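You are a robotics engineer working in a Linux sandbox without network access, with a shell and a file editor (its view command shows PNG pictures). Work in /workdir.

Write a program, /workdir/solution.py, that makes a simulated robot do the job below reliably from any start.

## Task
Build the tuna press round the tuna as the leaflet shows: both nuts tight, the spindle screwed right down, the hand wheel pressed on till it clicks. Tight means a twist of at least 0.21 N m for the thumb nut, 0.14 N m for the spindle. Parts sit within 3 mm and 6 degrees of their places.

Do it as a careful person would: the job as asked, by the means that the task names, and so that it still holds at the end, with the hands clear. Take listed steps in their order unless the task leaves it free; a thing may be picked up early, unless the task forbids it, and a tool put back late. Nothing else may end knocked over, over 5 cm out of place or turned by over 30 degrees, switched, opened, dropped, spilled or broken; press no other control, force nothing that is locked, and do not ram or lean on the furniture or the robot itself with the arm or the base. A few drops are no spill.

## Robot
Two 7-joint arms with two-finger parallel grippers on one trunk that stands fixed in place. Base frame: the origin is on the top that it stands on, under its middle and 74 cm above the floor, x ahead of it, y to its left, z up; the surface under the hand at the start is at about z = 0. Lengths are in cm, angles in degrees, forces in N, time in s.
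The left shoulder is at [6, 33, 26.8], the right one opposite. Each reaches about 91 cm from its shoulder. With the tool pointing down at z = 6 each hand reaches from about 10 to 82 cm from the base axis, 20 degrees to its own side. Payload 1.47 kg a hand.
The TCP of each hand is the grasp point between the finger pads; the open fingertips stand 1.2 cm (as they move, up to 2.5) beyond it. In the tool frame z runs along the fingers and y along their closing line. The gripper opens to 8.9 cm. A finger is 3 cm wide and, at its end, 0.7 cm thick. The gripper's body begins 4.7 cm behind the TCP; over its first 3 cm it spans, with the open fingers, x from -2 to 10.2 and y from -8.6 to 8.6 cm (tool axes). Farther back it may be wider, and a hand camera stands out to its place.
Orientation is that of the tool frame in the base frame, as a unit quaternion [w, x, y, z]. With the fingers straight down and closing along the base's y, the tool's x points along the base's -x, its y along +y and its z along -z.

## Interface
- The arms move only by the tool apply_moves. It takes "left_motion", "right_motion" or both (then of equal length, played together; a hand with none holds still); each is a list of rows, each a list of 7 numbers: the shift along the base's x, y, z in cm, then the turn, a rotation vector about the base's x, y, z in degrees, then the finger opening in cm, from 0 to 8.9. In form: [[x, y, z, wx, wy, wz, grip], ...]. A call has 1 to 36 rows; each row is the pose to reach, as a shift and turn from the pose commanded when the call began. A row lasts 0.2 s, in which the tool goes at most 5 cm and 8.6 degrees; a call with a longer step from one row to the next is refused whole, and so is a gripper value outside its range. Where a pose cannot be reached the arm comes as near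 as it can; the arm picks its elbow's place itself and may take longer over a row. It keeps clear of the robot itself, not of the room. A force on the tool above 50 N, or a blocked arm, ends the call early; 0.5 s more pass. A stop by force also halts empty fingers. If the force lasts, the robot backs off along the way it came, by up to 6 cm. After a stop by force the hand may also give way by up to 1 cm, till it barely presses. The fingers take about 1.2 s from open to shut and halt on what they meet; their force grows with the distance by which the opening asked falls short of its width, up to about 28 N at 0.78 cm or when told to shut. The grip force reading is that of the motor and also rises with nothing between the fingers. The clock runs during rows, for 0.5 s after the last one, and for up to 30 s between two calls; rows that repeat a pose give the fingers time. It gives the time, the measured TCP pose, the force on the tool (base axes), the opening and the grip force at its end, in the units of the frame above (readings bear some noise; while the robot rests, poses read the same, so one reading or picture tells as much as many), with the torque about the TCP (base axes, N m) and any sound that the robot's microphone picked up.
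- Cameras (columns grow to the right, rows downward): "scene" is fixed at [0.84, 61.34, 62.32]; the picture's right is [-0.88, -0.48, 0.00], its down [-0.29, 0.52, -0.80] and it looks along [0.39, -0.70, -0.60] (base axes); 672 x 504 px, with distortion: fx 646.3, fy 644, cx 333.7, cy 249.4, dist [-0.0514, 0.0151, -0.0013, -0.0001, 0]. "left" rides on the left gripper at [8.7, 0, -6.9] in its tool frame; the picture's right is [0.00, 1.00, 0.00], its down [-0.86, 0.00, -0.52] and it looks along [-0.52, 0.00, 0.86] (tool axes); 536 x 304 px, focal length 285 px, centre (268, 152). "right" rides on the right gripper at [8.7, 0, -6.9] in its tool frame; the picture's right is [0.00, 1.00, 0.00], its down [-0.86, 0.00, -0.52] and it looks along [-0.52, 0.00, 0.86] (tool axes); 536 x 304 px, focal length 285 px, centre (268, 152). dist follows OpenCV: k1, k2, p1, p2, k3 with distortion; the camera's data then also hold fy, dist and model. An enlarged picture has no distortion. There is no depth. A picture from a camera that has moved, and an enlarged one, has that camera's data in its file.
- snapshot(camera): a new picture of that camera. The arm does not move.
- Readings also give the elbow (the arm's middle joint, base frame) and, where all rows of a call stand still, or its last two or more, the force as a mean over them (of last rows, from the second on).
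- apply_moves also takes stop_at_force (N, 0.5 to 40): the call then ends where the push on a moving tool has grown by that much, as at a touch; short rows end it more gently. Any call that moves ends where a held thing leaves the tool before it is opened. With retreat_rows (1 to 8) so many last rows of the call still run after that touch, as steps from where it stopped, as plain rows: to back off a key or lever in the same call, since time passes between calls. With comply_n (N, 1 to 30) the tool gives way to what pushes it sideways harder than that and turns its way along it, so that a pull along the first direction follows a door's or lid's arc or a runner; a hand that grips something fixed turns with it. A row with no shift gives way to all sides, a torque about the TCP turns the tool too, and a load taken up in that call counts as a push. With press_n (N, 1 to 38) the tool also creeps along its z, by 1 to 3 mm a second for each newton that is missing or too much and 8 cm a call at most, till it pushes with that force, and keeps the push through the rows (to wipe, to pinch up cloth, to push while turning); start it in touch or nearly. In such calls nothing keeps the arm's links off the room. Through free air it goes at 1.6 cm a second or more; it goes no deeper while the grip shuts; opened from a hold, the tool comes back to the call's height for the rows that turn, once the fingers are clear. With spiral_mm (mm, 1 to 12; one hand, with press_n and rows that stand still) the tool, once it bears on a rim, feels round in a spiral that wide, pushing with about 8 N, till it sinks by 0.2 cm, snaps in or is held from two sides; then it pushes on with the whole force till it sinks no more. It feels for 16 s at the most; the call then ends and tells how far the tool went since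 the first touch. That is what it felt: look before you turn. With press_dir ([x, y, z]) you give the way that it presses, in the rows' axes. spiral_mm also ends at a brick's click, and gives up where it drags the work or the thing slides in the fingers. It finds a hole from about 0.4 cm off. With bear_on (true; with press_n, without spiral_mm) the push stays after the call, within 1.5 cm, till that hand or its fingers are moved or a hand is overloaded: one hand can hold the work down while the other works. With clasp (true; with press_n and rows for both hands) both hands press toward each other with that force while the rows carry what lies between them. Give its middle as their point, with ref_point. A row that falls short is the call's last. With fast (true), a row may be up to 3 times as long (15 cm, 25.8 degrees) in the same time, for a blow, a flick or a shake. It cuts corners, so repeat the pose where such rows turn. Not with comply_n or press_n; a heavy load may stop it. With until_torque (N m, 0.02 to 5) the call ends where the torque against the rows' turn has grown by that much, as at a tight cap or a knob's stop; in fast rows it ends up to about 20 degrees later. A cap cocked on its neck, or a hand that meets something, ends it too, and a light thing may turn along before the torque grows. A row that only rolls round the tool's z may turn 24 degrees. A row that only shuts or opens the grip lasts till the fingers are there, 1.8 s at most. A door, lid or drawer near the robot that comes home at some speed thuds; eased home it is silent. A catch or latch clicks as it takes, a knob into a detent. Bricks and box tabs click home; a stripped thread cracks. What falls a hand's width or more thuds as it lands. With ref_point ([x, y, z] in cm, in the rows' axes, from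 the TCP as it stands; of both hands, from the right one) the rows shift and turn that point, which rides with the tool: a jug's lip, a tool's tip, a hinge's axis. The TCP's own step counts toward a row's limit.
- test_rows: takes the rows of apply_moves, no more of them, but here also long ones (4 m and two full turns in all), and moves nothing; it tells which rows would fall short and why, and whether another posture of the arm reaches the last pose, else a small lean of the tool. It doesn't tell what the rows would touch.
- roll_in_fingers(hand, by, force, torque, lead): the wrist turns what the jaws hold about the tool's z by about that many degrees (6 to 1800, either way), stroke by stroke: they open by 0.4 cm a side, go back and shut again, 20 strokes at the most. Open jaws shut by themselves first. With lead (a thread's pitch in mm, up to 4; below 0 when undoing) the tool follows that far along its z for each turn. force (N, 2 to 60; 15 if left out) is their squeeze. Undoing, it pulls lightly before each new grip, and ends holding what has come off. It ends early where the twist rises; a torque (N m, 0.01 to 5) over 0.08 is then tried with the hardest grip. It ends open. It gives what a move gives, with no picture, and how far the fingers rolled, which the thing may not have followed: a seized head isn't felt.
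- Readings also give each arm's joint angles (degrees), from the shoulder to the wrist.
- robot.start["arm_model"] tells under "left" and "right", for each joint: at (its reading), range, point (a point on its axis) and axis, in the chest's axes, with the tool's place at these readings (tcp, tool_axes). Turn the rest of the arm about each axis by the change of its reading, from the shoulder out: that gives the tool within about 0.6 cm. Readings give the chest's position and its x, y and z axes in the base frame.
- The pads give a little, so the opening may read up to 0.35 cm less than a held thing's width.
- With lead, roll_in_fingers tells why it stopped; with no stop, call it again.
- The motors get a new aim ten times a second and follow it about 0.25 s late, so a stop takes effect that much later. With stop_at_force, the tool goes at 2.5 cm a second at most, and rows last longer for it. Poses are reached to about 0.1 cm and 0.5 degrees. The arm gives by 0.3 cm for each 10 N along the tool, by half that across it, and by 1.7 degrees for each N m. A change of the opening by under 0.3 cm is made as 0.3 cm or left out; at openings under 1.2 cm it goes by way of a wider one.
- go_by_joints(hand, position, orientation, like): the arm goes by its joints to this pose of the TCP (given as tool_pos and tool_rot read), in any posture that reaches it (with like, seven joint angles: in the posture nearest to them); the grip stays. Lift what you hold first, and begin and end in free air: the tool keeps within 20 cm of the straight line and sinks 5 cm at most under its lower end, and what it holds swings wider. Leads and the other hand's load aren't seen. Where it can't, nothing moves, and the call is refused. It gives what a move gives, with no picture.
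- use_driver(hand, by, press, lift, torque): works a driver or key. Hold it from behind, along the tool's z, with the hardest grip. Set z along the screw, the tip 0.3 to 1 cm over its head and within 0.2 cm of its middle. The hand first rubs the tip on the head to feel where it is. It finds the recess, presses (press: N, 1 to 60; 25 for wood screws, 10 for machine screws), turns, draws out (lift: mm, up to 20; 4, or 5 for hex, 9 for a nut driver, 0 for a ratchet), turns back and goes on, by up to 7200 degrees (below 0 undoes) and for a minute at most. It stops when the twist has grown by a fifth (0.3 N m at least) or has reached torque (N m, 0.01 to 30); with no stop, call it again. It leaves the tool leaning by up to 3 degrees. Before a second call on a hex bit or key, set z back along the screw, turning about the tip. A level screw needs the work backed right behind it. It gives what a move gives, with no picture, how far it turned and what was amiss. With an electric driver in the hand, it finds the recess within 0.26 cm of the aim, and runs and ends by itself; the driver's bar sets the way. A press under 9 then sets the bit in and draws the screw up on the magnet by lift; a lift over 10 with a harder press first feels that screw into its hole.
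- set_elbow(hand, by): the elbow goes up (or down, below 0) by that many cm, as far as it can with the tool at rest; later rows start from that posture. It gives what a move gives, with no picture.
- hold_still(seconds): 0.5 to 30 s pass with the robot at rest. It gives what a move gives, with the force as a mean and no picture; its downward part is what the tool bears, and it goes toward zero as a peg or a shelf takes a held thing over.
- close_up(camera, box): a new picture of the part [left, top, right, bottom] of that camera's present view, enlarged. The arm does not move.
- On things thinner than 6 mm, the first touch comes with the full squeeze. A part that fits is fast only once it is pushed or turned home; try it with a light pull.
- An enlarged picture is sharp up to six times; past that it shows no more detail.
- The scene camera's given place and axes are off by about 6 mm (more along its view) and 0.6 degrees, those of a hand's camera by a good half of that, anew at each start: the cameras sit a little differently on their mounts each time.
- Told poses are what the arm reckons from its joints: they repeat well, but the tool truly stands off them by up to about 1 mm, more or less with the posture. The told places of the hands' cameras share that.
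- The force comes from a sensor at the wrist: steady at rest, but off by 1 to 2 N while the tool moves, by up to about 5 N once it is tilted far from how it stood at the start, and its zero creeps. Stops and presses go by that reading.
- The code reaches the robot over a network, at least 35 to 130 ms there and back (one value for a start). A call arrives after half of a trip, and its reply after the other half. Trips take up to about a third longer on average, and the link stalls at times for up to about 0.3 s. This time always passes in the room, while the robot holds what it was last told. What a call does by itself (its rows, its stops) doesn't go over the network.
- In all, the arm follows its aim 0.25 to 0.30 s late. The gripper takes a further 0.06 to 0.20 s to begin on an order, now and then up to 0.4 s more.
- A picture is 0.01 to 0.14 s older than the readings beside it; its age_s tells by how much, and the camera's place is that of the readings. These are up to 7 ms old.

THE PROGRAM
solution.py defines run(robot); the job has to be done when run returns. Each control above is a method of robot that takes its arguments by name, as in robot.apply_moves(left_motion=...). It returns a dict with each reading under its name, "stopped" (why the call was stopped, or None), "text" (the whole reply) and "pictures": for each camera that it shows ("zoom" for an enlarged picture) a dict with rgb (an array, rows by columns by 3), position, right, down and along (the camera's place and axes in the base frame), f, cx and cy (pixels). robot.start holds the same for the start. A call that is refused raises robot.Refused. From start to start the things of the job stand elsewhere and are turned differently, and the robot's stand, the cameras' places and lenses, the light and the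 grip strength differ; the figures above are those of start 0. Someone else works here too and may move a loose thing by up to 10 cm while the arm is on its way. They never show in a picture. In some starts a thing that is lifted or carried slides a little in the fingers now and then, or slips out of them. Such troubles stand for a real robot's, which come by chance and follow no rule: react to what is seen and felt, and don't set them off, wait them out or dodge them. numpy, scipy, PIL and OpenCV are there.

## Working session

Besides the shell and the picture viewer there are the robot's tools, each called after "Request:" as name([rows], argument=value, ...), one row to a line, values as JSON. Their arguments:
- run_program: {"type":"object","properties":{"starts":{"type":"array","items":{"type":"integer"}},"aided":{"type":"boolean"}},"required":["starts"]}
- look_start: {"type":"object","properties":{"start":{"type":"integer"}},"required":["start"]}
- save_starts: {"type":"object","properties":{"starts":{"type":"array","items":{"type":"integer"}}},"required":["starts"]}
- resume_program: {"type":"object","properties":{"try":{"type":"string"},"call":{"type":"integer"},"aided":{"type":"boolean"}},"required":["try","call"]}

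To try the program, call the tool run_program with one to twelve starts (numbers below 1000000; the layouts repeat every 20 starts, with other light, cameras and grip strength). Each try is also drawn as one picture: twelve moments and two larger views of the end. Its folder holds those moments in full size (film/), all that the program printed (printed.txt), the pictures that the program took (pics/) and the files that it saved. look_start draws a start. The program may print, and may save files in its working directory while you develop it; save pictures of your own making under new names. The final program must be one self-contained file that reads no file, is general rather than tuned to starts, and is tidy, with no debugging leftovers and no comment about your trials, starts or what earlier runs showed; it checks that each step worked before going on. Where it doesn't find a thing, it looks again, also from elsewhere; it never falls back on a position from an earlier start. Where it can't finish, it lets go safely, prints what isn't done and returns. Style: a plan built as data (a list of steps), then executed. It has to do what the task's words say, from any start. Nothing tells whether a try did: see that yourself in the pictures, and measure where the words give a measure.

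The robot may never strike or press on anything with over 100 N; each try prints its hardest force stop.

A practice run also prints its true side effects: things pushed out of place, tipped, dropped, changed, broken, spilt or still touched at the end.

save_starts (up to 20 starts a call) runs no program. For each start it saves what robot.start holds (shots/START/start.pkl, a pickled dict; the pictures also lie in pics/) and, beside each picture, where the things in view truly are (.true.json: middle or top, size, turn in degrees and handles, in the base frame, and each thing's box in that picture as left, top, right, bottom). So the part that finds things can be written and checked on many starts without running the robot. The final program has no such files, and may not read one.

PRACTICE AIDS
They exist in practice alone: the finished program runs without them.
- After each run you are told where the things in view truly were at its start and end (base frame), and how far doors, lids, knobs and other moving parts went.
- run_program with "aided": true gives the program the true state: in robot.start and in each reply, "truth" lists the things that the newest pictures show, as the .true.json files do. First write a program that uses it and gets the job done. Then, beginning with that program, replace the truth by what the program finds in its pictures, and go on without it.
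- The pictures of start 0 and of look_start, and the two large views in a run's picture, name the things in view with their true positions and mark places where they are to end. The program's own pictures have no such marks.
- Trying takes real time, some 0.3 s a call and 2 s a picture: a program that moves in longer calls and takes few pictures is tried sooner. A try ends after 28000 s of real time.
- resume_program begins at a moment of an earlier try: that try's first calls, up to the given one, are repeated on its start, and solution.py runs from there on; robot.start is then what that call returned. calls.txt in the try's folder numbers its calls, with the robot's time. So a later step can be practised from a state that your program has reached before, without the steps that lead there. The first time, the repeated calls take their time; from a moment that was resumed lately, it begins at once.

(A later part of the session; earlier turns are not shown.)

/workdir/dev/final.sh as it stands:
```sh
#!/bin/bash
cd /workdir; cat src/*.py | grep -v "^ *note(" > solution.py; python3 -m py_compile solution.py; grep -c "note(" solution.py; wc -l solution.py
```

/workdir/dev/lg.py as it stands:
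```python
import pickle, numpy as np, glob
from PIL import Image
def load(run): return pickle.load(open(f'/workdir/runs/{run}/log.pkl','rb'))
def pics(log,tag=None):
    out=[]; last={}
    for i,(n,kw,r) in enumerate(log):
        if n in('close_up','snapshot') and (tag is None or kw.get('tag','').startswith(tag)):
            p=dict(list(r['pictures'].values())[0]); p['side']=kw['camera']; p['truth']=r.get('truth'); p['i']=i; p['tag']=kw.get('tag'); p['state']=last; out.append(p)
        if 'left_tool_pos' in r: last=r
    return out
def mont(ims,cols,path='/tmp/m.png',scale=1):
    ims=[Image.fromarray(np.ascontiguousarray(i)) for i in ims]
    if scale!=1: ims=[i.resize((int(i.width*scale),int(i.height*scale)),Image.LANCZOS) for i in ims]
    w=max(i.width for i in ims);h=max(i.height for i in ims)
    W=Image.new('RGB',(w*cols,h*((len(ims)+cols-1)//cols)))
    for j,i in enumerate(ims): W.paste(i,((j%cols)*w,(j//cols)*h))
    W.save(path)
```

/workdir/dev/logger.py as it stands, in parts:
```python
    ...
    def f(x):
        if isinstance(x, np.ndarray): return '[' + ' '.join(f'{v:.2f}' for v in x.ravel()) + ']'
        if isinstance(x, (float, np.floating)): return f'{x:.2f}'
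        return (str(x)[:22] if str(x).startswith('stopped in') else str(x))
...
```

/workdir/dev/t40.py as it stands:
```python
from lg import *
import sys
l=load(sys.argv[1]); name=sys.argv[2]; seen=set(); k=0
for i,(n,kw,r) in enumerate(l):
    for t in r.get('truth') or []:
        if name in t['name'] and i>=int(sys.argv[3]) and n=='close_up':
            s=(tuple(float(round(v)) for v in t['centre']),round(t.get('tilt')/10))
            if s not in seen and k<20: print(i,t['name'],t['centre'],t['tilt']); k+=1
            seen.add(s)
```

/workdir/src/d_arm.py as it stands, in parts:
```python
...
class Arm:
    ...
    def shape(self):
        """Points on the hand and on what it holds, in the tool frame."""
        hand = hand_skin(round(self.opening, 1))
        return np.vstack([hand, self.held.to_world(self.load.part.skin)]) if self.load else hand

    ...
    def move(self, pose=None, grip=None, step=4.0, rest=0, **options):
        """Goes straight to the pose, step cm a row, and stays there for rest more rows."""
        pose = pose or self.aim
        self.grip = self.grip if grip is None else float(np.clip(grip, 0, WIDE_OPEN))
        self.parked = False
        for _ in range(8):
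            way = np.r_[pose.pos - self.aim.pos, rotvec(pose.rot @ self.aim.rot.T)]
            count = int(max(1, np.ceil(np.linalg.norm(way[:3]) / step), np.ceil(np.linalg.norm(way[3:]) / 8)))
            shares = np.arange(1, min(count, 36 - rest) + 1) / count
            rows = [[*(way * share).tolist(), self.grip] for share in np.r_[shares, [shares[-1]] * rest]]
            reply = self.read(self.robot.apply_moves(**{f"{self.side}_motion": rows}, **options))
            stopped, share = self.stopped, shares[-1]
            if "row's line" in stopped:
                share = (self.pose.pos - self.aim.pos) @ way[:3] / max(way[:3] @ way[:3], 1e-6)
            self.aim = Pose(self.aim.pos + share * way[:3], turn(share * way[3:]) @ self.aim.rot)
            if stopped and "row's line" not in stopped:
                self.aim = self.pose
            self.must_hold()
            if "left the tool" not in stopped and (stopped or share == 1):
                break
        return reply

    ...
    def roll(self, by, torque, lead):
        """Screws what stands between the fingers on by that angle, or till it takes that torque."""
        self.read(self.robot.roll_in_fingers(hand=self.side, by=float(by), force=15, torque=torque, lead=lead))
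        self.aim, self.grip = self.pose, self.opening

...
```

```bash
cd /workdir/dev; awk '$1>=361' ../runs/030_start100/dbg.txt | grep -v -E "  over|  lower" | cut -c1-120 | head -24; OMP_NUM_THREADS=1 python3 t40.py 030_start100 spindle 361 | cut -c1-150 | head -6; echo; for s in 028_start105 026_start65 026_start66; do grep -B1 -A2 "cannot go there" ../runs/$s/dbg.txt | cut -c1-170; done
```

```text
 361 TROUBLE the spindle slipped out of the fingers
 388 spot spindle 0.23 [25.80 -17.13 5.67] 67.50 0.00
 411 spot spindle 0.23 [25.80 -17.13 5.67] 67.50 0.00
 434 spot spindle 0.21 [41.55 -17.63 2.67] 67.50 0.00
 434 fetch spindle right tilt 0 width 2.94 yaw -10.00 to [13.97 -10.04 1.20]
 439 look spindle 0.35 [41.52 -17.65 2.67] 67.50 -15.68
 443 gripped 3.00 [0.10 0.00 0.20] [0.06 -0.00 -0.01]
 453 fetch spindle right tilt 42 width 3.00 yaw 125.00 to [9.00 -17.00 1.20]
 459 look spindle 0.51 [44.90 -17.36 2.67] 90.00 -54.31
 463 gripped 2.97 [-0.10 0.40 0.20] [0.00 0.02 0.02]
 470 in hand spindle 0.40 0.19 [0.00 0.00 0.18]
 474   push [-0.02 -0.02 1.55] [-1.10 -1.70 3.90] [-0.11 -0.04 0.05]
 476 in hand spindle 0.41 0.35 [0.00 0.00 -0.02]
 479   push [-0.09 -0.10 1.43] [-1.70 -0.60 3.30] [-0.10 -0.03 0.02]
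 483 fetch spindle right tilt 0 width 3.00 yaw -57.50 to [-0.03 -0.15 14.75]
 489 look spindle 0.69 [40.04 -24.97 3.60] 0.00 -80.00
 493 gripped 2.97 [-1.30 -0.60 -0.20] [0.01 -0.00 0.06]
 499 in hand spindle 0.44 0.38 [0.00 0.00 -0.02]
 505   roll 0.95 
 506   roll 1.64 the twist at the wrist rose to the torque asked for
 510 look spindle 0.59 [31.03 -8.12 15.60] 0.00 -67.41
 510 SEAT spindle [0.03 -0.09 13.20]
 510 fetch hand wheel right tilt 0 width 5.70 yaw 136.67 to [-0.03 -0.20 17.60]
 515 look hand wheel 0.70 [43.67 -6.88 2.05] 0.00 111.56
368 spindle [41.6, -17.7, 2.6] 66
459 spindle [44.9, -17.4, 2.7] 90
470 spindle [40.1, -24.8, 7.7] 0
476 spindle [40.1, -24.9, 5.0] 1
489 spindle [40.1, -25.0, 3.6] 0
499 spindle [31.1, -8.1, 20.2] 0

 303 refused it found no way there; nothing moved [51.00 7.00 3.00 109.00 -0.00 64.00 -87.00] [76.00 20.00 0.00 104.00 -0.00 55.00 -111.00]
 303 TROUBLE the left arm cannot go there: it found no way there; nothing moved
 303 fetch thumb nut left tilt 0 width 3.00 yaw -7.45 to [-0.00 -8.00 15.45]
 308 look thumb nut 0.69 [19.43 -20.82 1.95] 0.00 90.05
 427 refused it found no way there; nothing moved [52.00 7.00 2.00 109.00 0.00 64.00 -87.00] [76.00 20.00 0.00 104.00 0.00 55.00 -111.00]
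 427 TROUBLE the left arm cannot go there: it found no way there; nothing moved
 427 fetch thumb nut left tilt 0 width 3.00 yaw -7.35 to [-0.00 -8.00 15.45]
 432 look thumb nut 0.70 [19.30 -20.83 1.95] 0.00 90.15
 270 refused it found no way there; nothing moved [67.00 14.00 3.00 103.00 9.00 67.00 -63.00] [72.00 21.00 0.00 93.00 11.00 71.00 -119.00]
 270 TROUBLE the left arm cannot go there: it found no way there; nothing moved
 270 fetch plunger left tilt -12 width 1.80 yaw -7.42 to [-0.03 0.00 9.70]
 275 look plunger 0.58 [17.44 -20.88 2.90] 0.00 90.08
```

```bash
cd /workdir; dev/final.sh; python3 /tmp/unused.py; grep -n -E "open\(|pickle|truth|print\(" solution.py; cp solution.py dev/final_031.txt
```

```text
0
1705 solution.py
unused def run
unused local puts {'arm'}
unused local puts {'arm'}
1692:                print(f"The {arm.side} hand stays where it is: {trouble}.")
1701:        print("The press is built.")
1704:        print(f"Stopped because {trouble}. Not built in: {left_out}.")
```

Request:
run_program(starts=[112,113,114,115,117,118,119,120,121,122,123,136])

```text
start 112: the program ran to its end; ended at 1190 s after 455 calls; force stops 0; side effects: none; picture: runs/031_start112/film.png
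truly, at the start (base frame, cm): drip dish middle [30.0, 22.0, 2.2], turned -90.0 degrees; drain block middle [49.8, 30.7, 1.1], turned -55.0 degrees; cake of tuna middle [41.8, 23.9, 2.7], turned 11.0 degrees; perforated sleeve middle [39.6, 36.2, 4.4], turned 170.0 degrees; plunger middle [18.4, -33.1, 2.9], turned 170.0 degrees; bridge bar middle [42.5, -23.5, 3.3], turned -90.0 degrees; spacer tube middle [35.0, -23.0, 5.9], turned -90.0 degrees; spacer tube middle [35.0, -29.0, 5.9], turned -90.0 degrees; thumb nut middle [26.4, -28.9, 2.0], turned 125.0 degrees; thumb nut middle [29.7, -34.0, 2.0], turned 178.0 degrees; spindle middle [33.4, -18.6, 2.7], turned -171.0 degrees; hand wheel middle [37.4, 0.9, 2.1], turned -173.0 degrees; tuna press leaflet middle [58.0, 2.0, 13.3], turned -90.0 degrees; press parts board middle [31.0, 2.0, 1.4], turned -90.0 degrees; press plinth middle [26.0, 2.0, 8.5], turned -90.0 degrees
truly, at the end (base frame, cm): drip dish middle [25.9, 2.0, 5.2], turned -67.0 degrees; drain block middle [25.9, 2.0, 5.7], turned -167.0 degrees; cake of tuna middle [25.9, 2.0, 8.2], turned -56.0 degrees; perforated sleeve middle [25.9, 2.0, 7.8], turned 102.0 degrees; plunger middle [25.9, 2.0, 11.4], turned -163.0 degrees; bridge bar middle [25.9, 2.0, 14.4], turned -90.0 degrees; spacer tube middle [25.9, 10.0, 8.8], turned -67.0 degrees; spacer tube middle [25.9, -6.0, 8.8], turned -67.0 degrees; thumb nut middle [25.9, 10.0, 15.4], turned 77.0 degrees; thumb nut middle [26.0, -6.0, 15.4], turned -71.0 degrees; spindle middle [25.9, 2.0, 15.6], turned -116.0 degrees; hand wheel middle [25.9, 2.0, 17.6], turned -135.0 degrees
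The press is built.

start 113: the program ran to its end; ended at 1199 s after 467 calls; force stops 0; side effects: none; picture: runs/031_start113/film.png
truly, at the start (base frame, cm): drip dish middle [30.0, 22.0, 2.2], turned -90.0 degrees; drain block middle [30.4, 33.0, 2.3], turned -148.0 degrees; cake of tuna middle [42.9, 16.4, 2.7], turned 88.0 degrees; perforated sleeve middle [49.4, 29.1, 3.2], turned 140.0 degrees; plunger middle [20.1, -15.4, 2.9], turned -83.0 degrees; bridge bar middle [42.5, -23.5, 3.3], turned -90.0 degrees; spacer tube middle [35.0, -23.0, 5.9], turned -90.0 degrees; spacer tube middle [35.0, -29.0, 5.9], turned -90.0 degrees; thumb nut middle [24.0, -23.8, 2.0], turned -55.0 degrees; thumb nut middle [25.4, -29.0, 2.0], turned -172.0 degrees; spindle middle [30.8, -13.0, 2.7], turned -48.0 degrees; hand wheel middle [41.9, 8.2, 2.1], turned -83.0 degrees; tuna press leaflet middle [58.0, 2.0, 13.3], turned -90.0 degrees; press plinth middle [26.0, 2.0, 8.5], turned -90.0 degrees; press parts board middle [31.0, 2.0, 1.4], turned -90.0 degrees
truly, at the end (base frame, cm): drip dish middle [26.1, 2.0, 5.2], turned -67.0 degrees; drain block middle [26.1, 2.1, 5.7], turned 84.0 degrees; cake of tuna middle [26.1, 2.1, 8.2], turned 9.0 degrees; perforated sleeve middle [26.2, 2.1, 7.8], turned 73.0 degrees; plunger middle [26.2, 2.1, 11.4], turned 15.0 degrees; bridge bar middle [26.0, 2.0, 14.4], turned -90.0 degrees; spacer tube middle [26.0, 10.0, 8.8], turned -68.0 degrees; spacer tube middle [26.0, -5.9, 8.8], turned -67.0 degrees; thumb nut middle [26.0, 10.1, 15.4], turned -107.0 degrees; thumb nut middle [26.0, -5.9, 15.4], turned 165.0 degrees; spindle middle [26.0, 2.0, 15.5], turned 57.0 degrees; hand wheel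 middle [26.0, 2.0, 17.6], turned -90.0 degrees
The press is built.

start 114: the program ran to its end; ended at 1168 s after 471 calls; force stops 0; side effects: none; picture: runs/031_start114/film.png
truly, at the start (base frame, cm): drip dish middle [30.0, 22.0, 2.2], turned -90.0 degrees; drain block middle [29.0, 34.0, 2.3], turned -90.0 degrees; cake of tuna middle [42.8, 24.1, 2.7], turned -50.0 degrees; perforated sleeve middle [45.9, 34.2, 4.4], turned 21.0 degrees; plunger middle [19.4, -24.8, 2.9], turned 176.0 degrees; bridge bar middle [42.5, -23.5, 3.3], turned -90.0 degrees; spacer tube middle [35.0, -23.0, 5.9], turned -90.0 degrees; spacer tube middle [35.0, -29.0, 5.9], turned -90.0 degrees; thumb nut middle [29.3, -26.1, 2.0], turned -10.0 degrees; thumb nut middle [28.9, -40.9, 0.8], turned 75.0 degrees; spindle middle [33.0, -18.5, 2.7], turned 92.0 degrees; hand wheel middle [41.3, -4.0, 2.1], turned -131.0 degrees; tuna press leaflet middle [58.2, -0.5, 13.3], turned -90.0 degrees; press plinth middle [26.0, 2.0, 8.5], turned -90.0 degrees; press parts board middle [31.0, 2.0, 1.4], turned -90.0 degrees
truly, at the end (base frame, cm): drip dish middle [26.0, 2.0, 5.2], turned -68.0 degrees; cake of tuna middle [26.0, 2.0, 8.2], turned -119.0 degrees; perforated sleeve middle [25.9, 2.0, 7.8], turned -46.0 degrees; plunger middle [25.9, 2.0, 11.4], turned -176.0 degrees; bridge bar middle [26.0, 2.1, 14.4], turned -90.0 degrees; spacer tube middle [26.0, 10.1, 8.8], turned -75.0 degrees; spacer tube middle [26.0, -5.9, 8.8], turned -68.0 degrees; thumb nut middle [26.0, -6.0, 15.4], turned 53.0 degrees; hand wheel middle [26.0, 2.1, 17.6], turned -136.0 degrees
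The press is built.

start 115: the program ran to its end; ended at 1411 s after 645 calls; force stops 0; side effects: none; picture: runs/031_start115/film.png
truly, at the start (base frame, cm): drip dish middle [30.0, 22.0, 2.2], turned -90.0 degrees; drain block middle [33.5, 36.7, 2.3], turned 115.0 degrees; cake of tuna middle [41.2, 17.2, 2.7], turned -143.0 degrees; perforated sleeve middle [44.8, 35.4, 4.4], turned -3.0 degrees; plunger middle [18.2, -30.0, 2.9], turned 24.0 degrees; bridge bar middle [42.5, -23.5, 3.3], turned -90.0 degrees; spacer tube middle [35.0, -23.0, 5.9], turned -90.0 degrees; spacer tube middle [35.0, -29.0, 5.9], turned -90.0 degrees; thumb nut middle [27.0, -24.0, 2.0], turned -90.0 degrees; thumb nut middle [29.4, -31.0, 2.0], turned 169.0 degrees; spindle middle [32.1, -17.3, 2.7], turned -46.0 degrees; hand wheel middle [39.5, 7.3, 2.1], turned -2.0 degrees; tuna press leaflet middle [57.9, 3.7, 13.3], turned -89.0 degrees; press parts board middle [31.0, 2.0, 1.4], turned -90.0 degrees; press plinth middle [26.0, 2.0, 8.5], turned -90.0 degrees
truly, at the end (base frame, cm): drip dish middle [26.1, 2.1, 5.2], turned -67.0 degrees; drain block middle [26.1, 2.1, 5.7], turned -28.0 degrees; cake of tuna middle [26.1, 2.1, 8.2], turned 148.0 degrees; perforated sleeve middle [26.1, 2.1, 7.8], turned -123.0 degrees; plunger middle [26.1, 2.1, 11.4], turned 90.0 degrees; bridge bar middle [26.1, 2.0, 14.4], turned -90.0 degrees; spacer tube middle [26.1, 10.0, 8.8], turned -67.0 degrees; spacer tube middle [26.0, -6.0, 8.8], turned -68.0 degrees; thumb nut middle [26.0, -6.0, 15.4], turned -142.0 degrees; thumb nut middle [26.0, 10.0, 15.4], turned -135.0 degrees; hand wheel middle [26.1, 2.0, 17.6], turned 0.0 degrees
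The press is built.

start 117: the program ran to its end; ended at 1140 s after 431 calls; force stops 0; side effects: none; picture: runs/031_start117/film.png
truly, at the start (base frame, cm): drip dish middle [35.0, 7.0, 2.2], turned -90.0 degrees; drain block middle [54.7, 15.5, 1.1], turned -135.0 degrees; cake of tuna middle [48.3, 2.8, 2.7], turned 44.0 degrees; perforated sleeve middle [37.5, 20.4, 4.4], turned -102.0 degrees; plunger middle [24.5, -46.9, 2.9], turned 9.0 degrees; bridge bar middle [47.5, -38.5, 3.3], turned -90.0 degrees; spacer tube middle [40.0, -38.0, 5.9], turned -90.0 degrees; spacer tube middle [40.0, -44.0, 5.9], turned -90.0 degrees; thumb nut middle [34.8, -40.0, 2.0], turned 100.0 degrees; thumb nut middle [36.2, -52.0, 2.0], turned 2.0 degrees; spindle middle [40.5, -26.8, 2.7], turned -176.0 degrees; hand wheel middle [46.3, -6.6, 2.1], turned -175.0 degrees; press plinth middle [31.0, -13.0, 8.5], turned -90.0 degrees; press parts board middle [36.0, -13.0, 1.4], turned -90.0 degrees; tuna press leaflet middle [63.0, -13.0, 13.3], turned -90.0 degrees
truly, at the end (base frame, cm): drip dish middle [31.0, -13.0, 5.2], turned -67.0 degrees; drain block middle [31.1, -12.9, 5.7], turned 113.0 degrees; cake of tuna middle [31.1, -12.9, 8.2], turned -38.0 degrees; perforated sleeve middle [31.0, -12.9, 7.8], turned -170.0 degrees; plunger middle [31.0, -13.0, 11.4], turned 76.0 degrees; bridge bar middle [31.0, -13.0, 14.4], turned -90.0 degrees; spacer tube middle [31.0, -5.0, 8.8], turned -68.0 degrees; spacer tube middle [31.0, -21.0, 8.8], turned -67.0 degrees; thumb nut middle [31.0, -5.0, 15.4], turned -160.0 degrees; thumb nut middle [31.0, -21.0, 15.4], turned 10.0 degrees; spindle middle [31.0, -13.0, 15.5], turned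 134.0 degrees; hand wheel middle [31.0, -13.0, 17.6], turned -177.0 degrees
The press is built.

start 118: the program ran to its end; ended at 1133 s after 409 calls; force stops 0; side effects: none; picture: runs/031_start118/film.png
truly, at the start (base frame, cm): drip dish middle [35.1, 13.6, 2.2], turned -93.0 degrees; drain block middle [34.0, 24.0, 2.3], turned -90.0 degrees; cake of tuna middle [48.4, 12.1, 2.7], turned -89.0 degrees; perforated sleeve middle [48.3, 19.9, 4.4], turned 8.0 degrees; plunger middle [23.2, -28.2, 2.9], turned 44.0 degrees; bridge bar middle [47.5, -33.5, 3.3], turned -90.0 degrees; spacer tube middle [40.0, -33.0, 5.9], turned -90.0 degrees; spacer tube middle [40.0, -39.0, 5.9], turned -90.0 degrees; thumb nut middle [36.1, -33.5, 2.0], turned -98.0 degrees; thumb nut middle [29.8, -44.9, 2.0], turned 99.0 degrees; spindle middle [41.1, -18.8, 2.7], turned -153.0 degrees; hand wheel middle [45.3, -5.2, 2.1], turned 71.0 degrees; tuna press leaflet middle [62.7, -8.9, 13.3], turned -91.0 degrees; press plinth middle [31.0, -8.0, 8.5], turned -90.0 degrees; press parts board middle [36.0, -8.0, 1.4], turned -90.0 degrees
truly, at the end (base frame, cm): drip dish middle [31.1, -8.0, 5.2], turned -160.0 degrees; cake of tuna middle [31.0, -8.0, 8.2], turned -157.0 degrees; perforated sleeve middle [31.0, -8.0, 7.8], turned -57.0 degrees; plunger middle [31.0, -7.9, 11.4], turned 110.0 degrees; bridge bar middle [31.0, -8.0, 14.4], turned -90.0 degrees; spacer tube middle [31.0, -16.0, 8.8], turned -72.0 degrees; thumb nut middle [31.0, -16.0, 15.4], turned 155.0 degrees; spindle middle [31.0, -8.0, 15.5], turned -41.0 degrees; hand wheel middle [31.0, -8.0, 17.6], turned 90.0 degrees
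The press is built.

start 119: the program ran to its end; ended at 1192 s after 460 calls; force stops 0; side effects: none; picture: runs/031_start119/film.png
truly, at the start (base frame, cm): drip dish middle [30.0, 17.0, 2.2], turned -90.0 degrees; drain block middle [29.0, 29.0, 2.3], turned -90.0 degrees; cake of tuna middle [41.7, 11.4, 2.7], turned 104.0 degrees; perforated sleeve middle [39.8, 29.4, 4.4], turned 31.0 degrees; bridge bar middle [42.5, -28.5, 3.3], turned -90.0 degrees; spacer tube middle [35.0, -28.0, 5.9], turned -90.0 degrees; spacer tube middle [35.0, -34.0, 5.9], turned -90.0 degrees; thumb nut middle [23.7, -32.9, 2.0], turned -12.0 degrees; spindle middle [34.2, -23.7, 2.7], turned 86.0 degrees; hand wheel middle [40.3, 1.7, 2.1], turned 149.0 degrees; tuna press leaflet middle [57.3, 0.3, 13.3], turned -90.0 degrees; press plinth middle [26.0, -3.0, 8.5], turned -90.0 degrees; press parts board middle [31.0, -3.0, 1.4], turned -90.0 degrees
truly, at the end (base frame, cm): drip dish middle [25.9, -3.0, 5.2], turned -67.0 degrees; drain block middle [25.9, -3.0, 5.7], turned 66.0 degrees; cake of tuna middle [26.0, -2.9, 8.2], turned 34.0 degrees; perforated sleeve middle [26.0, -2.9, 7.8], turned -36.0 degrees; plunger middle [26.0, -3.0, 11.4], turned 161.0 degrees; bridge bar middle [26.0, -3.0, 14.4], turned -90.0 degrees; spacer tube middle [26.0, -11.0, 8.8], turned -68.0 degrees; thumb nut middle [26.0, -11.0, 15.4], turned 54.0 degrees; spindle middle [26.0, -3.0, 15.5], turned 35.0 degrees; hand wheel middle [26.0, -3.0, 17.6], turned 136.0 degrees
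The press is built.

start 120: the program ran to its end; ended at 1096 s after 418 calls; force stops 0; side effects: none; picture: runs/031_start120/film.png
truly, at the start (base frame, cm): drip dish middle [35.0, 12.0, 2.2], turned -90.0 degrees; drain block middle [34.0, 24.0, 2.3], turned -90.0 degrees; cake of tuna middle [44.6, 15.1, 2.7], turned -93.0 degrees; perforated sleeve middle [45.7, 7.0, 4.4], turned 149.0 degrees; plunger middle [26.8, -23.9, 2.9], turned 10.0 degrees; bridge bar middle [47.5, -33.5, 3.3], turned -90.0 degrees; spacer tube middle [40.0, -33.0, 5.9], turned -90.0 degrees; spacer tube middle [40.0, -39.0, 5.9], turned -90.0 degrees; thumb nut middle [29.4, -32.8, 2.0], turned 15.0 degrees; thumb nut middle [35.4, -43.1, 2.0], turned 175.0 degrees; spindle middle [41.7, -19.7, 2.7], turned 133.0 degrees; hand wheel middle [43.7, -6.9, 2.1], turned 89.0 degrees; press plinth middle [31.0, -8.0, 8.5], turned -90.0 degrees; press parts board middle [36.0, -8.0, 1.4], turned -90.0 degrees; tuna press leaflet middle [62.3, -11.4, 13.3], turned -90.0 degrees
truly, at the end (base frame, cm): drip dish middle [31.1, -8.1, 5.2], turned -67.0 degrees; drain block middle [31.1, -8.1, 5.7], turned -143.0 degrees; cake of tuna middle [31.1, -8.1, 8.2], turned -160.0 degrees; perforated sleeve middle [31.1, -8.0, 7.8], turned 81.0 degrees; plunger middle [31.1, -8.0, 11.4], turned -42.0 degrees; bridge bar middle [31.0, -8.0, 14.4], turned -90.0 degrees; spacer tube middle [31.0, 0.0, 8.8], turned -68.0 degrees; spacer tube middle [31.0, -16.0, 8.8], turned -68.0 degrees; thumb nut middle [31.0, 0.0, 15.4], turned -8.0 degrees; thumb nut middle [31.0, -16.0, 15.4], turned 172.0 degrees; spindle middle [31.0, -8.0, 15.5], turned 59.0 degrees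; hand wheel middle [31.0, -8.0, 17.6], turned 91.0 degrees
The press is built.

start 121: the program ran to its end; ended at 1226 s after 505 calls; force stops 0; side effects: none; picture: runs/031_start121/film.png
truly, at the start (base frame, cm): drip dish middle [35.0, 12.0, 2.2], turned -90.0 degrees; drain block middle [35.7, 22.2, 2.3], turned 6.0 degrees; cake of tuna middle [47.3, 9.1, 2.7], turned -54.0 degrees; perforated sleeve middle [52.3, 21.0, 4.1], turned -81.0 degrees; plunger middle [27.5, -26.9, 2.9], turned -18.0 degrees; bridge bar middle [47.5, -33.5, 3.3], turned -90.0 degrees; spacer tube middle [40.0, -33.0, 5.9], turned -90.0 degrees; spacer tube middle [40.0, -39.0, 5.9], turned -90.0 degrees; thumb nut middle [26.3, -34.9, 2.0], turned 137.0 degrees; thumb nut middle [25.9, -41.0, 2.0], turned -52.0 degrees; spindle middle [40.0, -25.0, 3.6], turned -90.0 degrees; hand wheel middle [45.3, -16.9, 2.1], turned -58.0 degrees; tuna press leaflet middle [62.4, -11.1, 13.3], turned -90.0 degrees; press parts board middle [36.0, -8.0, 1.4], turned -90.0 degrees; press plinth middle [31.0, -8.0, 8.5], turned -90.0 degrees
truly, at the end (base frame, cm): drip dish middle [31.0, -8.1, 5.2], turned -67.0 degrees; cake of tuna middle [31.0, -8.0, 8.2], turned -122.0 degrees; perforated sleeve middle [30.9, -8.0, 7.8], turned -58.0 degrees; plunger middle [30.9, -8.0, 11.4], turned -33.0 degrees; bridge bar middle [31.0, -8.0, 14.4], turned -90.0 degrees; spacer tube middle [31.0, 0.0, 8.8], turned -68.0 degrees; spacer tube middle [31.0, -16.0, 8.8], turned -68.0 degrees; thumb nut middle [31.0, 0.0, 15.4], turned 113.0 degrees; thumb nut middle [31.0, -16.0, 15.4], turned 24.0 degrees; hand wheel middle [31.0, -8.0, 17.6], turned -50.0 degrees
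The press is built.

start 122: the program ran to its end; ended at 1139 s after 438 calls; force stops 0; side effects: none; picture: runs/031_start122/film.png
truly, at the start (base frame, cm): drip dish middle [35.0, 17.0, 2.2], turned -90.0 degrees; drain block middle [34.0, 29.0, 2.3], turned -90.0 degrees; cake of tuna middle [47.4, 17.5, 2.7], turned 35.0 degrees; perforated sleeve middle [52.8, 27.2, 4.0], turned -48.0 degrees; plunger middle [35.7, -41.6, 2.9], turned 78.0 degrees; bridge bar middle [47.5, -28.5, 3.3], turned -90.0 degrees; spacer tube middle [40.0, -28.0, 5.9], turned -90.0 degrees; spacer tube middle [40.0, -34.0, 5.9], turned -90.0 degrees; thumb nut middle [22.6, -22.1, 2.0], turned 134.0 degrees; thumb nut middle [35.3, -31.7, 2.0], turned -169.0 degrees; spindle middle [38.5, -17.2, 2.7], turned 160.0 degrees; hand wheel middle [44.4, -9.9, 2.1], turned 28.0 degrees; press plinth middle [31.0, -3.0, 8.5], turned -90.0 degrees; tuna press leaflet middle [63.0, -3.0, 13.3], turned -90.0 degrees; press parts board middle [36.0, -3.0, 1.4], turned -90.0 degrees
truly, at the end (base frame, cm): drip dish middle [31.0, -3.0, 5.2], turned -157.0 degrees; drain block middle [31.0, -2.9, 5.7], turned -125.0 degrees; cake of tuna middle [31.0, -3.0, 8.2], turned -33.0 degrees; perforated sleeve middle [31.0, -3.0, 7.8], turned -25.0 degrees; plunger middle [31.0, -3.0, 11.4], turned 101.0 degrees; bridge bar middle [31.0, -3.0, 14.4], turned -90.0 degrees; spacer tube middle [31.0, 5.0, 8.8], turned -74.0 degrees; spacer tube middle [31.0, -11.0, 8.8], turned -68.0 degrees; thumb nut middle [31.0, -11.0, 15.4], turned 81.0 degrees; thumb nut middle [31.0, 5.0, 15.4], turned -174.0 degrees; spindle middle [31.0, -3.0, 15.6], turned -140.0 degrees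; hand wheel middle [31.0, -3.0, 17.6], turned 45.0 degrees
The press is built.

start 123: the program ran to its end; ended at 1440 s after 629 calls; force stops 0; side effects: none; picture: runs/031_start123/film.png
truly, at the start (base frame, cm): drip dish middle [29.3, 15.9, 2.2], turned 6.0 degrees; drain block middle [33.9, 29.3, 2.3], turned -156.0 degrees; cake of tuna middle [41.0, 16.0, 2.7], turned -90.0 degrees; perforated sleeve middle [47.4, 29.6, 4.1], turned 171.0 degrees; plunger middle [27.2, -39.5, 2.9], turned -133.0 degrees; bridge bar middle [42.5, -28.5, 3.3], turned -90.0 degrees; spacer tube middle [35.0, -28.0, 5.9], turned -90.0 degrees; spacer tube middle [35.0, -34.0, 5.9], turned -90.0 degrees; thumb nut middle [23.9, -29.8, 2.0], turned -170.0 degrees; thumb nut middle [18.7, -32.3, 2.0], turned -89.0 degrees; spindle middle [36.4, -16.6, 2.7], turned 133.0 degrees; hand wheel middle [44.2, -10.3, 2.1], turned 0.0 degrees; tuna press leaflet middle [58.0, -3.0, 13.3], turned -90.0 degrees; press plinth middle [26.0, -3.0, 8.5], turned -90.0 degrees; press parts board middle [31.0, -3.0, 1.4], turned -90.0 degrees
truly, at the end (base frame, cm): drip dish middle [26.0, -3.0, 5.2], turned 29.0 degrees; drain block middle [26.0, -3.0, 5.7], turned 91.0 degrees; cake of tuna middle [26.1, -3.0, 8.2], turned -157.0 degrees; perforated sleeve middle [26.1, -3.0, 7.8], turned -165.0 degrees; plunger middle [26.0, -3.1, 11.4], turned -96.0 degrees; bridge bar middle [26.0, -3.0, 14.4], turned -90.0 degrees; spacer tube middle [26.0, 5.0, 8.8], turned -74.0 degrees; spacer tube middle [26.0, -10.9, 8.8], turned -69.0 degrees; thumb nut middle [26.0, 5.0, 15.4], turned -144.0 degrees; thumb nut middle [26.0, -11.0, 15.4], turned 73.0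 degrees; spindle middle [26.0, -3.0, 15.5], turned -23.0 degrees; hand wheel middle [26.0, -3.0, 17.6], turned -45.0 degrees
The press is built.

start 136: the program ran to its end; ended at 1112 s after 424 calls; force stops 0; side effects: none; picture: runs/031_start136/film.png
truly, at the start (base frame, cm): drip dish middle [35.0, 17.0, 2.2], turned -90.0 degrees; drain block middle [36.5, 31.8, 2.3], turned 34.0 degrees; cake of tuna middle [48.2, 14.9, 2.7], turned -157.0 degrees; perforated sleeve middle [45.7, 29.3, 4.4], turned 23.0 degrees; plunger middle [33.7, -23.7, 2.9], turned 52.0 degrees; bridge bar middle [47.5, -28.5, 3.3], turned -90.0 degrees; spacer tube middle [40.0, -28.0, 5.9], turned -90.0 degrees; spacer tube middle [40.0, -34.0, 5.9], turned -90.0 degrees; thumb nut middle [26.3, -26.8, 2.0], turned -81.0 degrees; thumb nut middle [30.1, -39.8, 2.0], turned 88.0 degrees; spindle middle [42.5, -14.9, 2.7], turned 93.0 degrees; hand wheel middle [46.8, -6.0, 2.1], turned -76.0 degrees; press plinth middle [31.0, -3.0, 8.5], turned -90.0 degrees; press parts board middle [36.0, -3.0, 1.4], turned -90.0 degrees; tuna press leaflet middle [63.0, -3.0, 13.3], turned -90.0 degrees
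truly, at the end (base frame, cm): drip dish middle [31.0, -3.0, 5.2], turned -157.0 degrees; drain block middle [31.0, -3.0, 5.7], turned -49.0 degrees; cake of tuna middle [31.0, -3.0, 8.2], turned 121.0 degrees; perforated sleeve middle [31.0, -3.0, 7.8], turned -45.0 degrees; plunger middle [31.0, -3.0, 11.4], turned 74.0 degrees; bridge bar middle [31.0, -3.0, 14.4], turned -90.0 degrees; spacer tube middle [31.1, 5.0, 8.8], turned -68.0 degrees; spacer tube middle [31.0, -11.0, 8.8], turned -69.0 degrees; thumb nut middle [31.0, -11.0, 15.4], turned -103.0 degrees; thumb nut middle [31.0, 5.0, 15.4], turned -139.0 degrees; spindle middle [31.0, -3.0, 15.5], turned 20.0 degrees; hand wheel middle [31.0, -3.0, 17.6], turned -89.0 degrees
The press is built.
```

```bash
cd /workdir; cmp solution.py dev/final_031.txt && echo same; ls runs/031_start115 runs/031_start115/film; ls runs/031_start115/pics | head -4; cat runs/031_start115/pics/$(ls runs/031_start115/pics | grep json | tail -1) | head -c 700; echo; for s in 112 113 114 115 117 118 119 120 121 122 123 136; do d=runs/031_start$s; echo "$s calls $(wc -l < $d/calls.txt) rolls $(grep -c roll $d/calls.txt) pics $(grep -c close_up $d/calls.txt) $(cat $d/printed.txt)"; done; head -3 runs/031_start115/calls.txt
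```

```text
same
runs/031_start115:
calls.txt
film
film.png
pics
printed.txt
solution.py

runs/031_start115/film:
00_0s.png
01_42s.png
02_78s.png
03_142s.png
04_199s.png
05_278s.png
06_425s.png
07_586s.png
08_802s.png
09_951s.png
10_1174s.png
11_1411s.png
000_left.json
000_left.png
000_right.json
000_right.png
{"position": [19.97, 8.16, 33.31], "right": [0.7051, 0.7091, 0.0005], "down": [0.6062, -0.6032, 0.5183], "along": [0.3678, -0.3652, -0.8552], "f": 752.2, "cx": 268.0, "cy": 190.3, "age_s": 0.035}
112 calls 455 rolls 11 pics 66 The press is built.
113 calls 466 rolls 10 pics 66 The press is built.
114 calls 471 rolls 10 pics 62 The press is built.
115 calls 644 rolls 10 pics 72 The press is built.
117 calls 431 rolls 10 pics 59 The press is built.
118 calls 409 rolls 10 pics 58 The press is built.
119 calls 460 rolls 10 pics 66 The press is built.
120 calls 418 rolls 10 pics 59 The press is built.
121 calls 505 rolls 10 pics 73 The press is built.
122 calls 438 rolls 11 pics 60 The press is built.
123 calls 629 rolls 10 pics 83 The press is built.
136 calls 424 rolls 11 pics 59 The press is built.
1 3.3 s go_by_joints
2 6.2 s go_by_joints
3 7.3 s hold_still
```

```bash
cd /workdir/dev; cat > t46.py <<'E'
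import glob,json,os,numpy as np,cv2
from PIL import Image
from lg import mont
ends=[]
for d in sorted(glob.glob('../runs/031_*')):
    calls=[l.split() for l in open(d+'/calls.txt')]; shots=[int(c[0]) for c in calls if c[3]=='close_up']
    js=sorted(f for f in glob.glob(d+'/pics/*.json') if not os.path.basename(f).startswith('000'))
    cams=[json.load(open(f)) for f in js]; sv=[c['position'][2]>42 and 400<c['f']<440 for c in cams]
    o=[]
    for i in range(21,len(cams)):
        if sv[i] and not sv[i-1]:
            seq=''.join({'apply_moves':'m','hold_still':'h','go_by_joints':'J','close_up':'C','roll_in_fingers':'R'}[c[3]] for c in calls[shots[i-1]-1:shots[i]])
            o.append(f'{os.path.basename(js[i-1])[:-5]}@{shots[i-1]}:{seq}')
    print(d[-3:],len(cams),len(shots),o)
    im=np.array(Image.open(js[-1][:-5]+'.png').convert('RGB')); f=np.array(Image.open(sorted(glob.glob(d+'/film/*.png'))[-1]).convert('RGB'))
    h,w=f.shape[:2]; ends.append(cv2.putText(cv2.resize(f[int(.38*h):int(.78*h),int(.3*w):int(.7*w)],(320,240)),d[-3:],(4,18),0,.6,(255,255,0),2))
mont(ends,4)
E
python3 t46.py
```

```text
112 66 66 ['214_zoom@183:CmmmhmmmmJJhC']
113 66 66 ['149_zoom@125:CmmmhmmmmmJhC']
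114 62 62 []
115 72 72 ['380_zoom@339:CmmmhmmmmJJhC']
117 59 59 []
118 58 58 []
119 66 66 ['119_zoom@100:CmmmJJhC']
120 59 59 []
121 73 73 ['232_zoom@201:CmmmhmmmmmJhC', '431_zoom@385:CmmmhmmJmmmJJhC']
122 60 60 []
123 83 83 ['380_zoom@336:CmmmhmmJmmmmmJJhC', '422_zoom@377:CmmmhmmmmJJhC']
136 59 59 []
```

View /tmp/m.png

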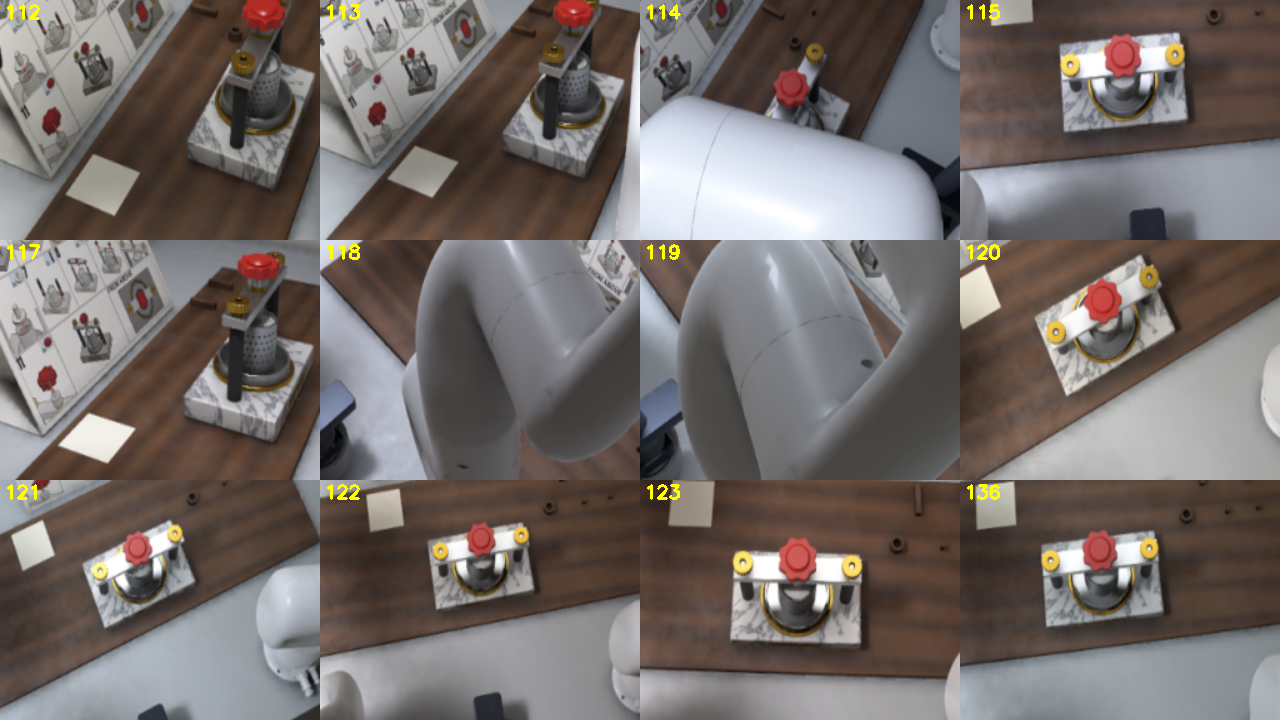

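```bash
cd /workdir/dev; cat > t47.py <<'E'
import glob,json,os,numpy as np,cv2
from PIL import Image
from lg import mont
ims=[]
def add(f,t): ims.append(cv2.putText(cv2.resize(np.array(Image.open(f).convert('RGB')),(320,182)),t,(4,18),0,.6,(255,255,0),2))
for s in (114,118,119):
    d=f'../runs/031_start{s}'; calls=[l.split() for l in open(d+'/calls.txt')]
    fs=sorted(f for f in glob.glob(d+'/pics/*.png') if not os.path.basename(f).startswith('000')); k=0; after=False
    for c in calls:
        if c[3]=='roll_in_fingers': after=True
        if c[3]=='close_up':
            if after: add(fs[k],f'{s} after screwing')
            after=False; k+=1
    add(fs[-1],f'{s} last')
for s,n in ((112,214),(113,149),(115,380),(119,119),(121,232),(121,431),(123,380),(123,422)): add(f'../runs/031_start{s}/pics/{n}_zoom.png',f'{s} before search')
mont(ims,4)
E
python3 t47.py
```

```text
(no output)
```

View /tmp/m.png

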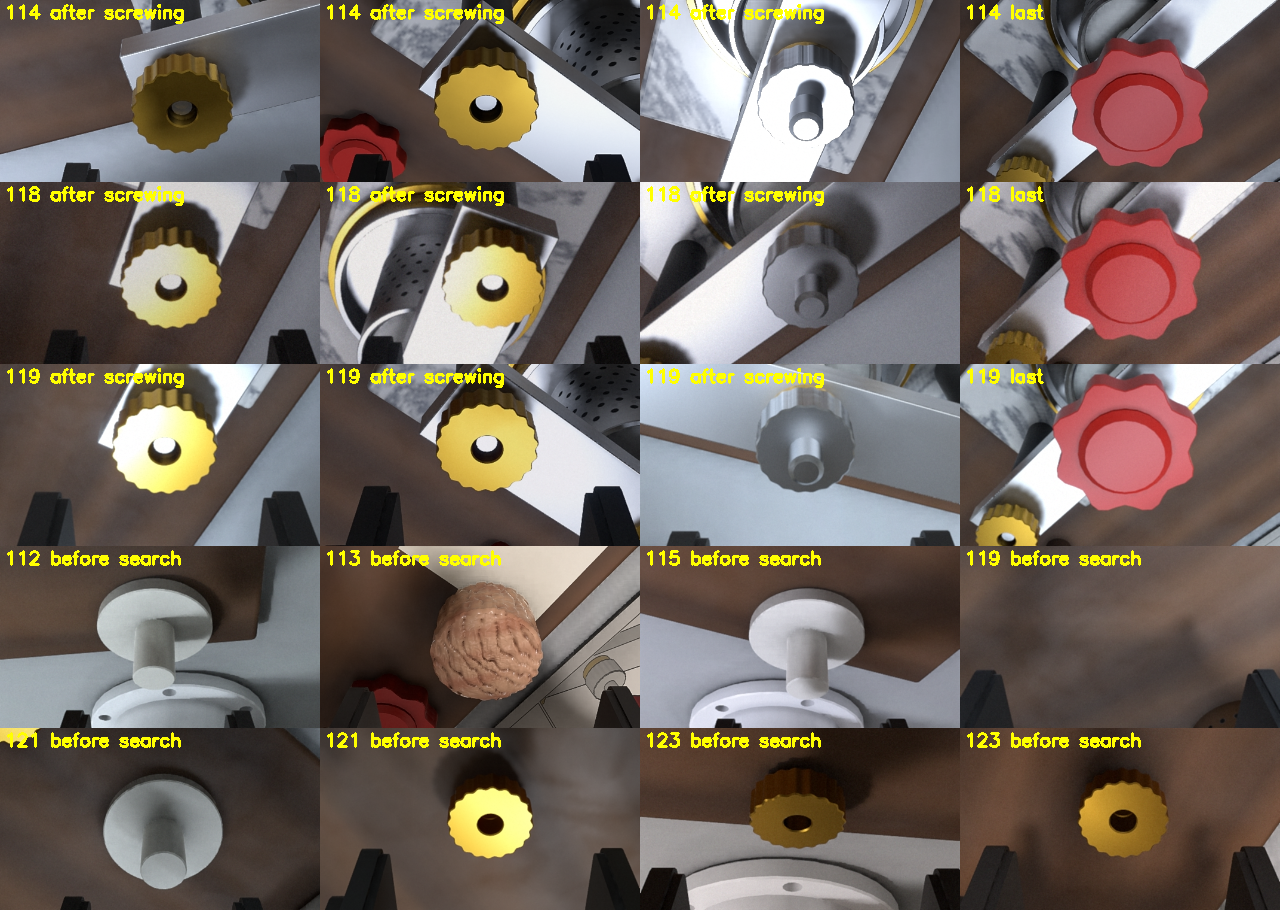

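```bash
cd /workdir/dev; cat > t48.py <<'E'
import glob,json,os,sys,numpy as np,cv2
from PIL import Image
from lg import mont
K={'apply_moves':'m','hold_still':'h','go_by_joints':'J','close_up':'C','roll_in_fingers':'R'}
for d in sorted(glob.glob('../runs/031_*')):
    calls=[l.split() for l in open(d+'/calls.txt')]; shots=[int(c[0]) for c in calls if c[3]=='close_up']
    print(d[-3:],'long gaps',[(a,b-a) for a,b in zip(shots,shots[1:]) if b-a>24])
d='../runs/031_start115'; calls=[l.split() for l in open(d+'/calls.txt')]; shots=[int(c[0]) for c in calls if c[3]=='close_up']
fs=sorted(f for f in glob.glob(d+'/pics/*.png') if not os.path.basename(f).startswith('000'))
ims=[cv2.putText(cv2.resize(np.array(Image.open(f).convert('RGB')),(320,182)),str(c),(4,18),0,.6,(255,255,0),2) for c,f in zip(shots,fs) if 118<c<=339]
mont(ims[:16],4)
E
python3 t48.py
```

```text
112 long gaps [(125, 27)]
113 long gaps []
114 long gaps []
115 long gaps [(173, 140)]
117 long gaps []
118 long gaps []
119 long gaps [(157, 26)]
120 long gaps []
121 long gaps []
122 long gaps []
123 long gaps []
136 long gaps []
```

View /tmp/m.png

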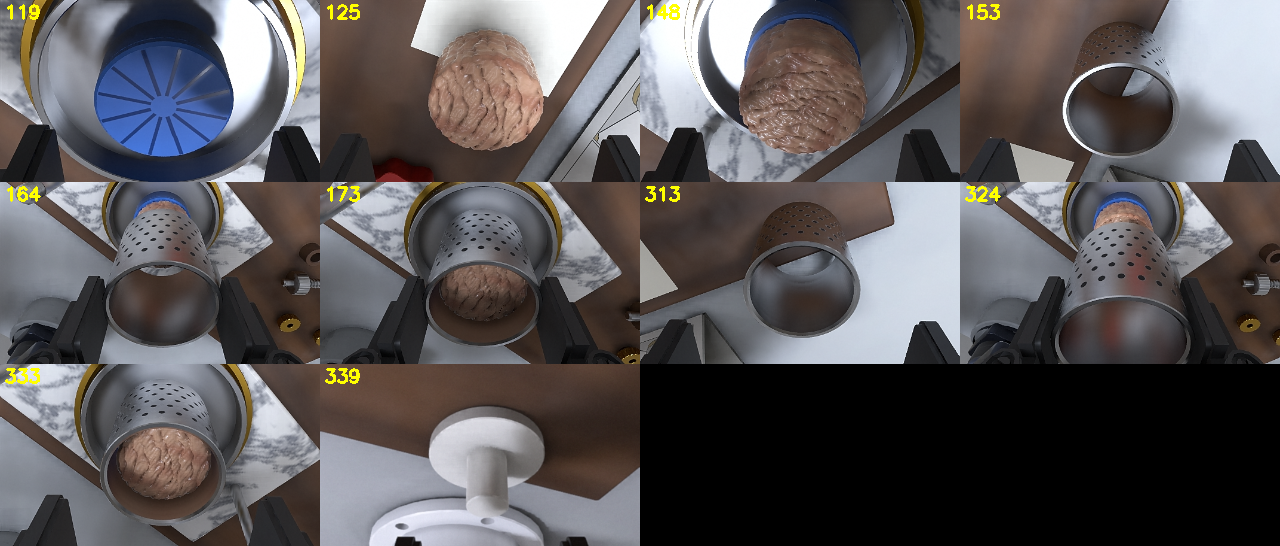

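```bash
cd /workdir && cmp solution.py dev/final_031.txt && echo "identical to the tried version" && python3 -m py_compile solution.py && echo compiles && wc -l solution.py && grep -nE "open\(|pickle|truth|np\.load|imread|imwrite" solution.py; grep -nE "^(import|from) " solution.py; ls
```

```text
identical to the tried version
compiles
1705 solution.py
6:from contextlib import suppress
7:from dataclasses import dataclass, field, replace
8:from functools import cached_property, lru_cache
9:from itertools import product, takewhile
11:import cv2
12:import numpy as np
13:from scipy.optimize import least_squares
14:from scipy.spatial.transform import Rotation
__pycache__
dev
pics
runs
shots
solution.py
src
start0
```

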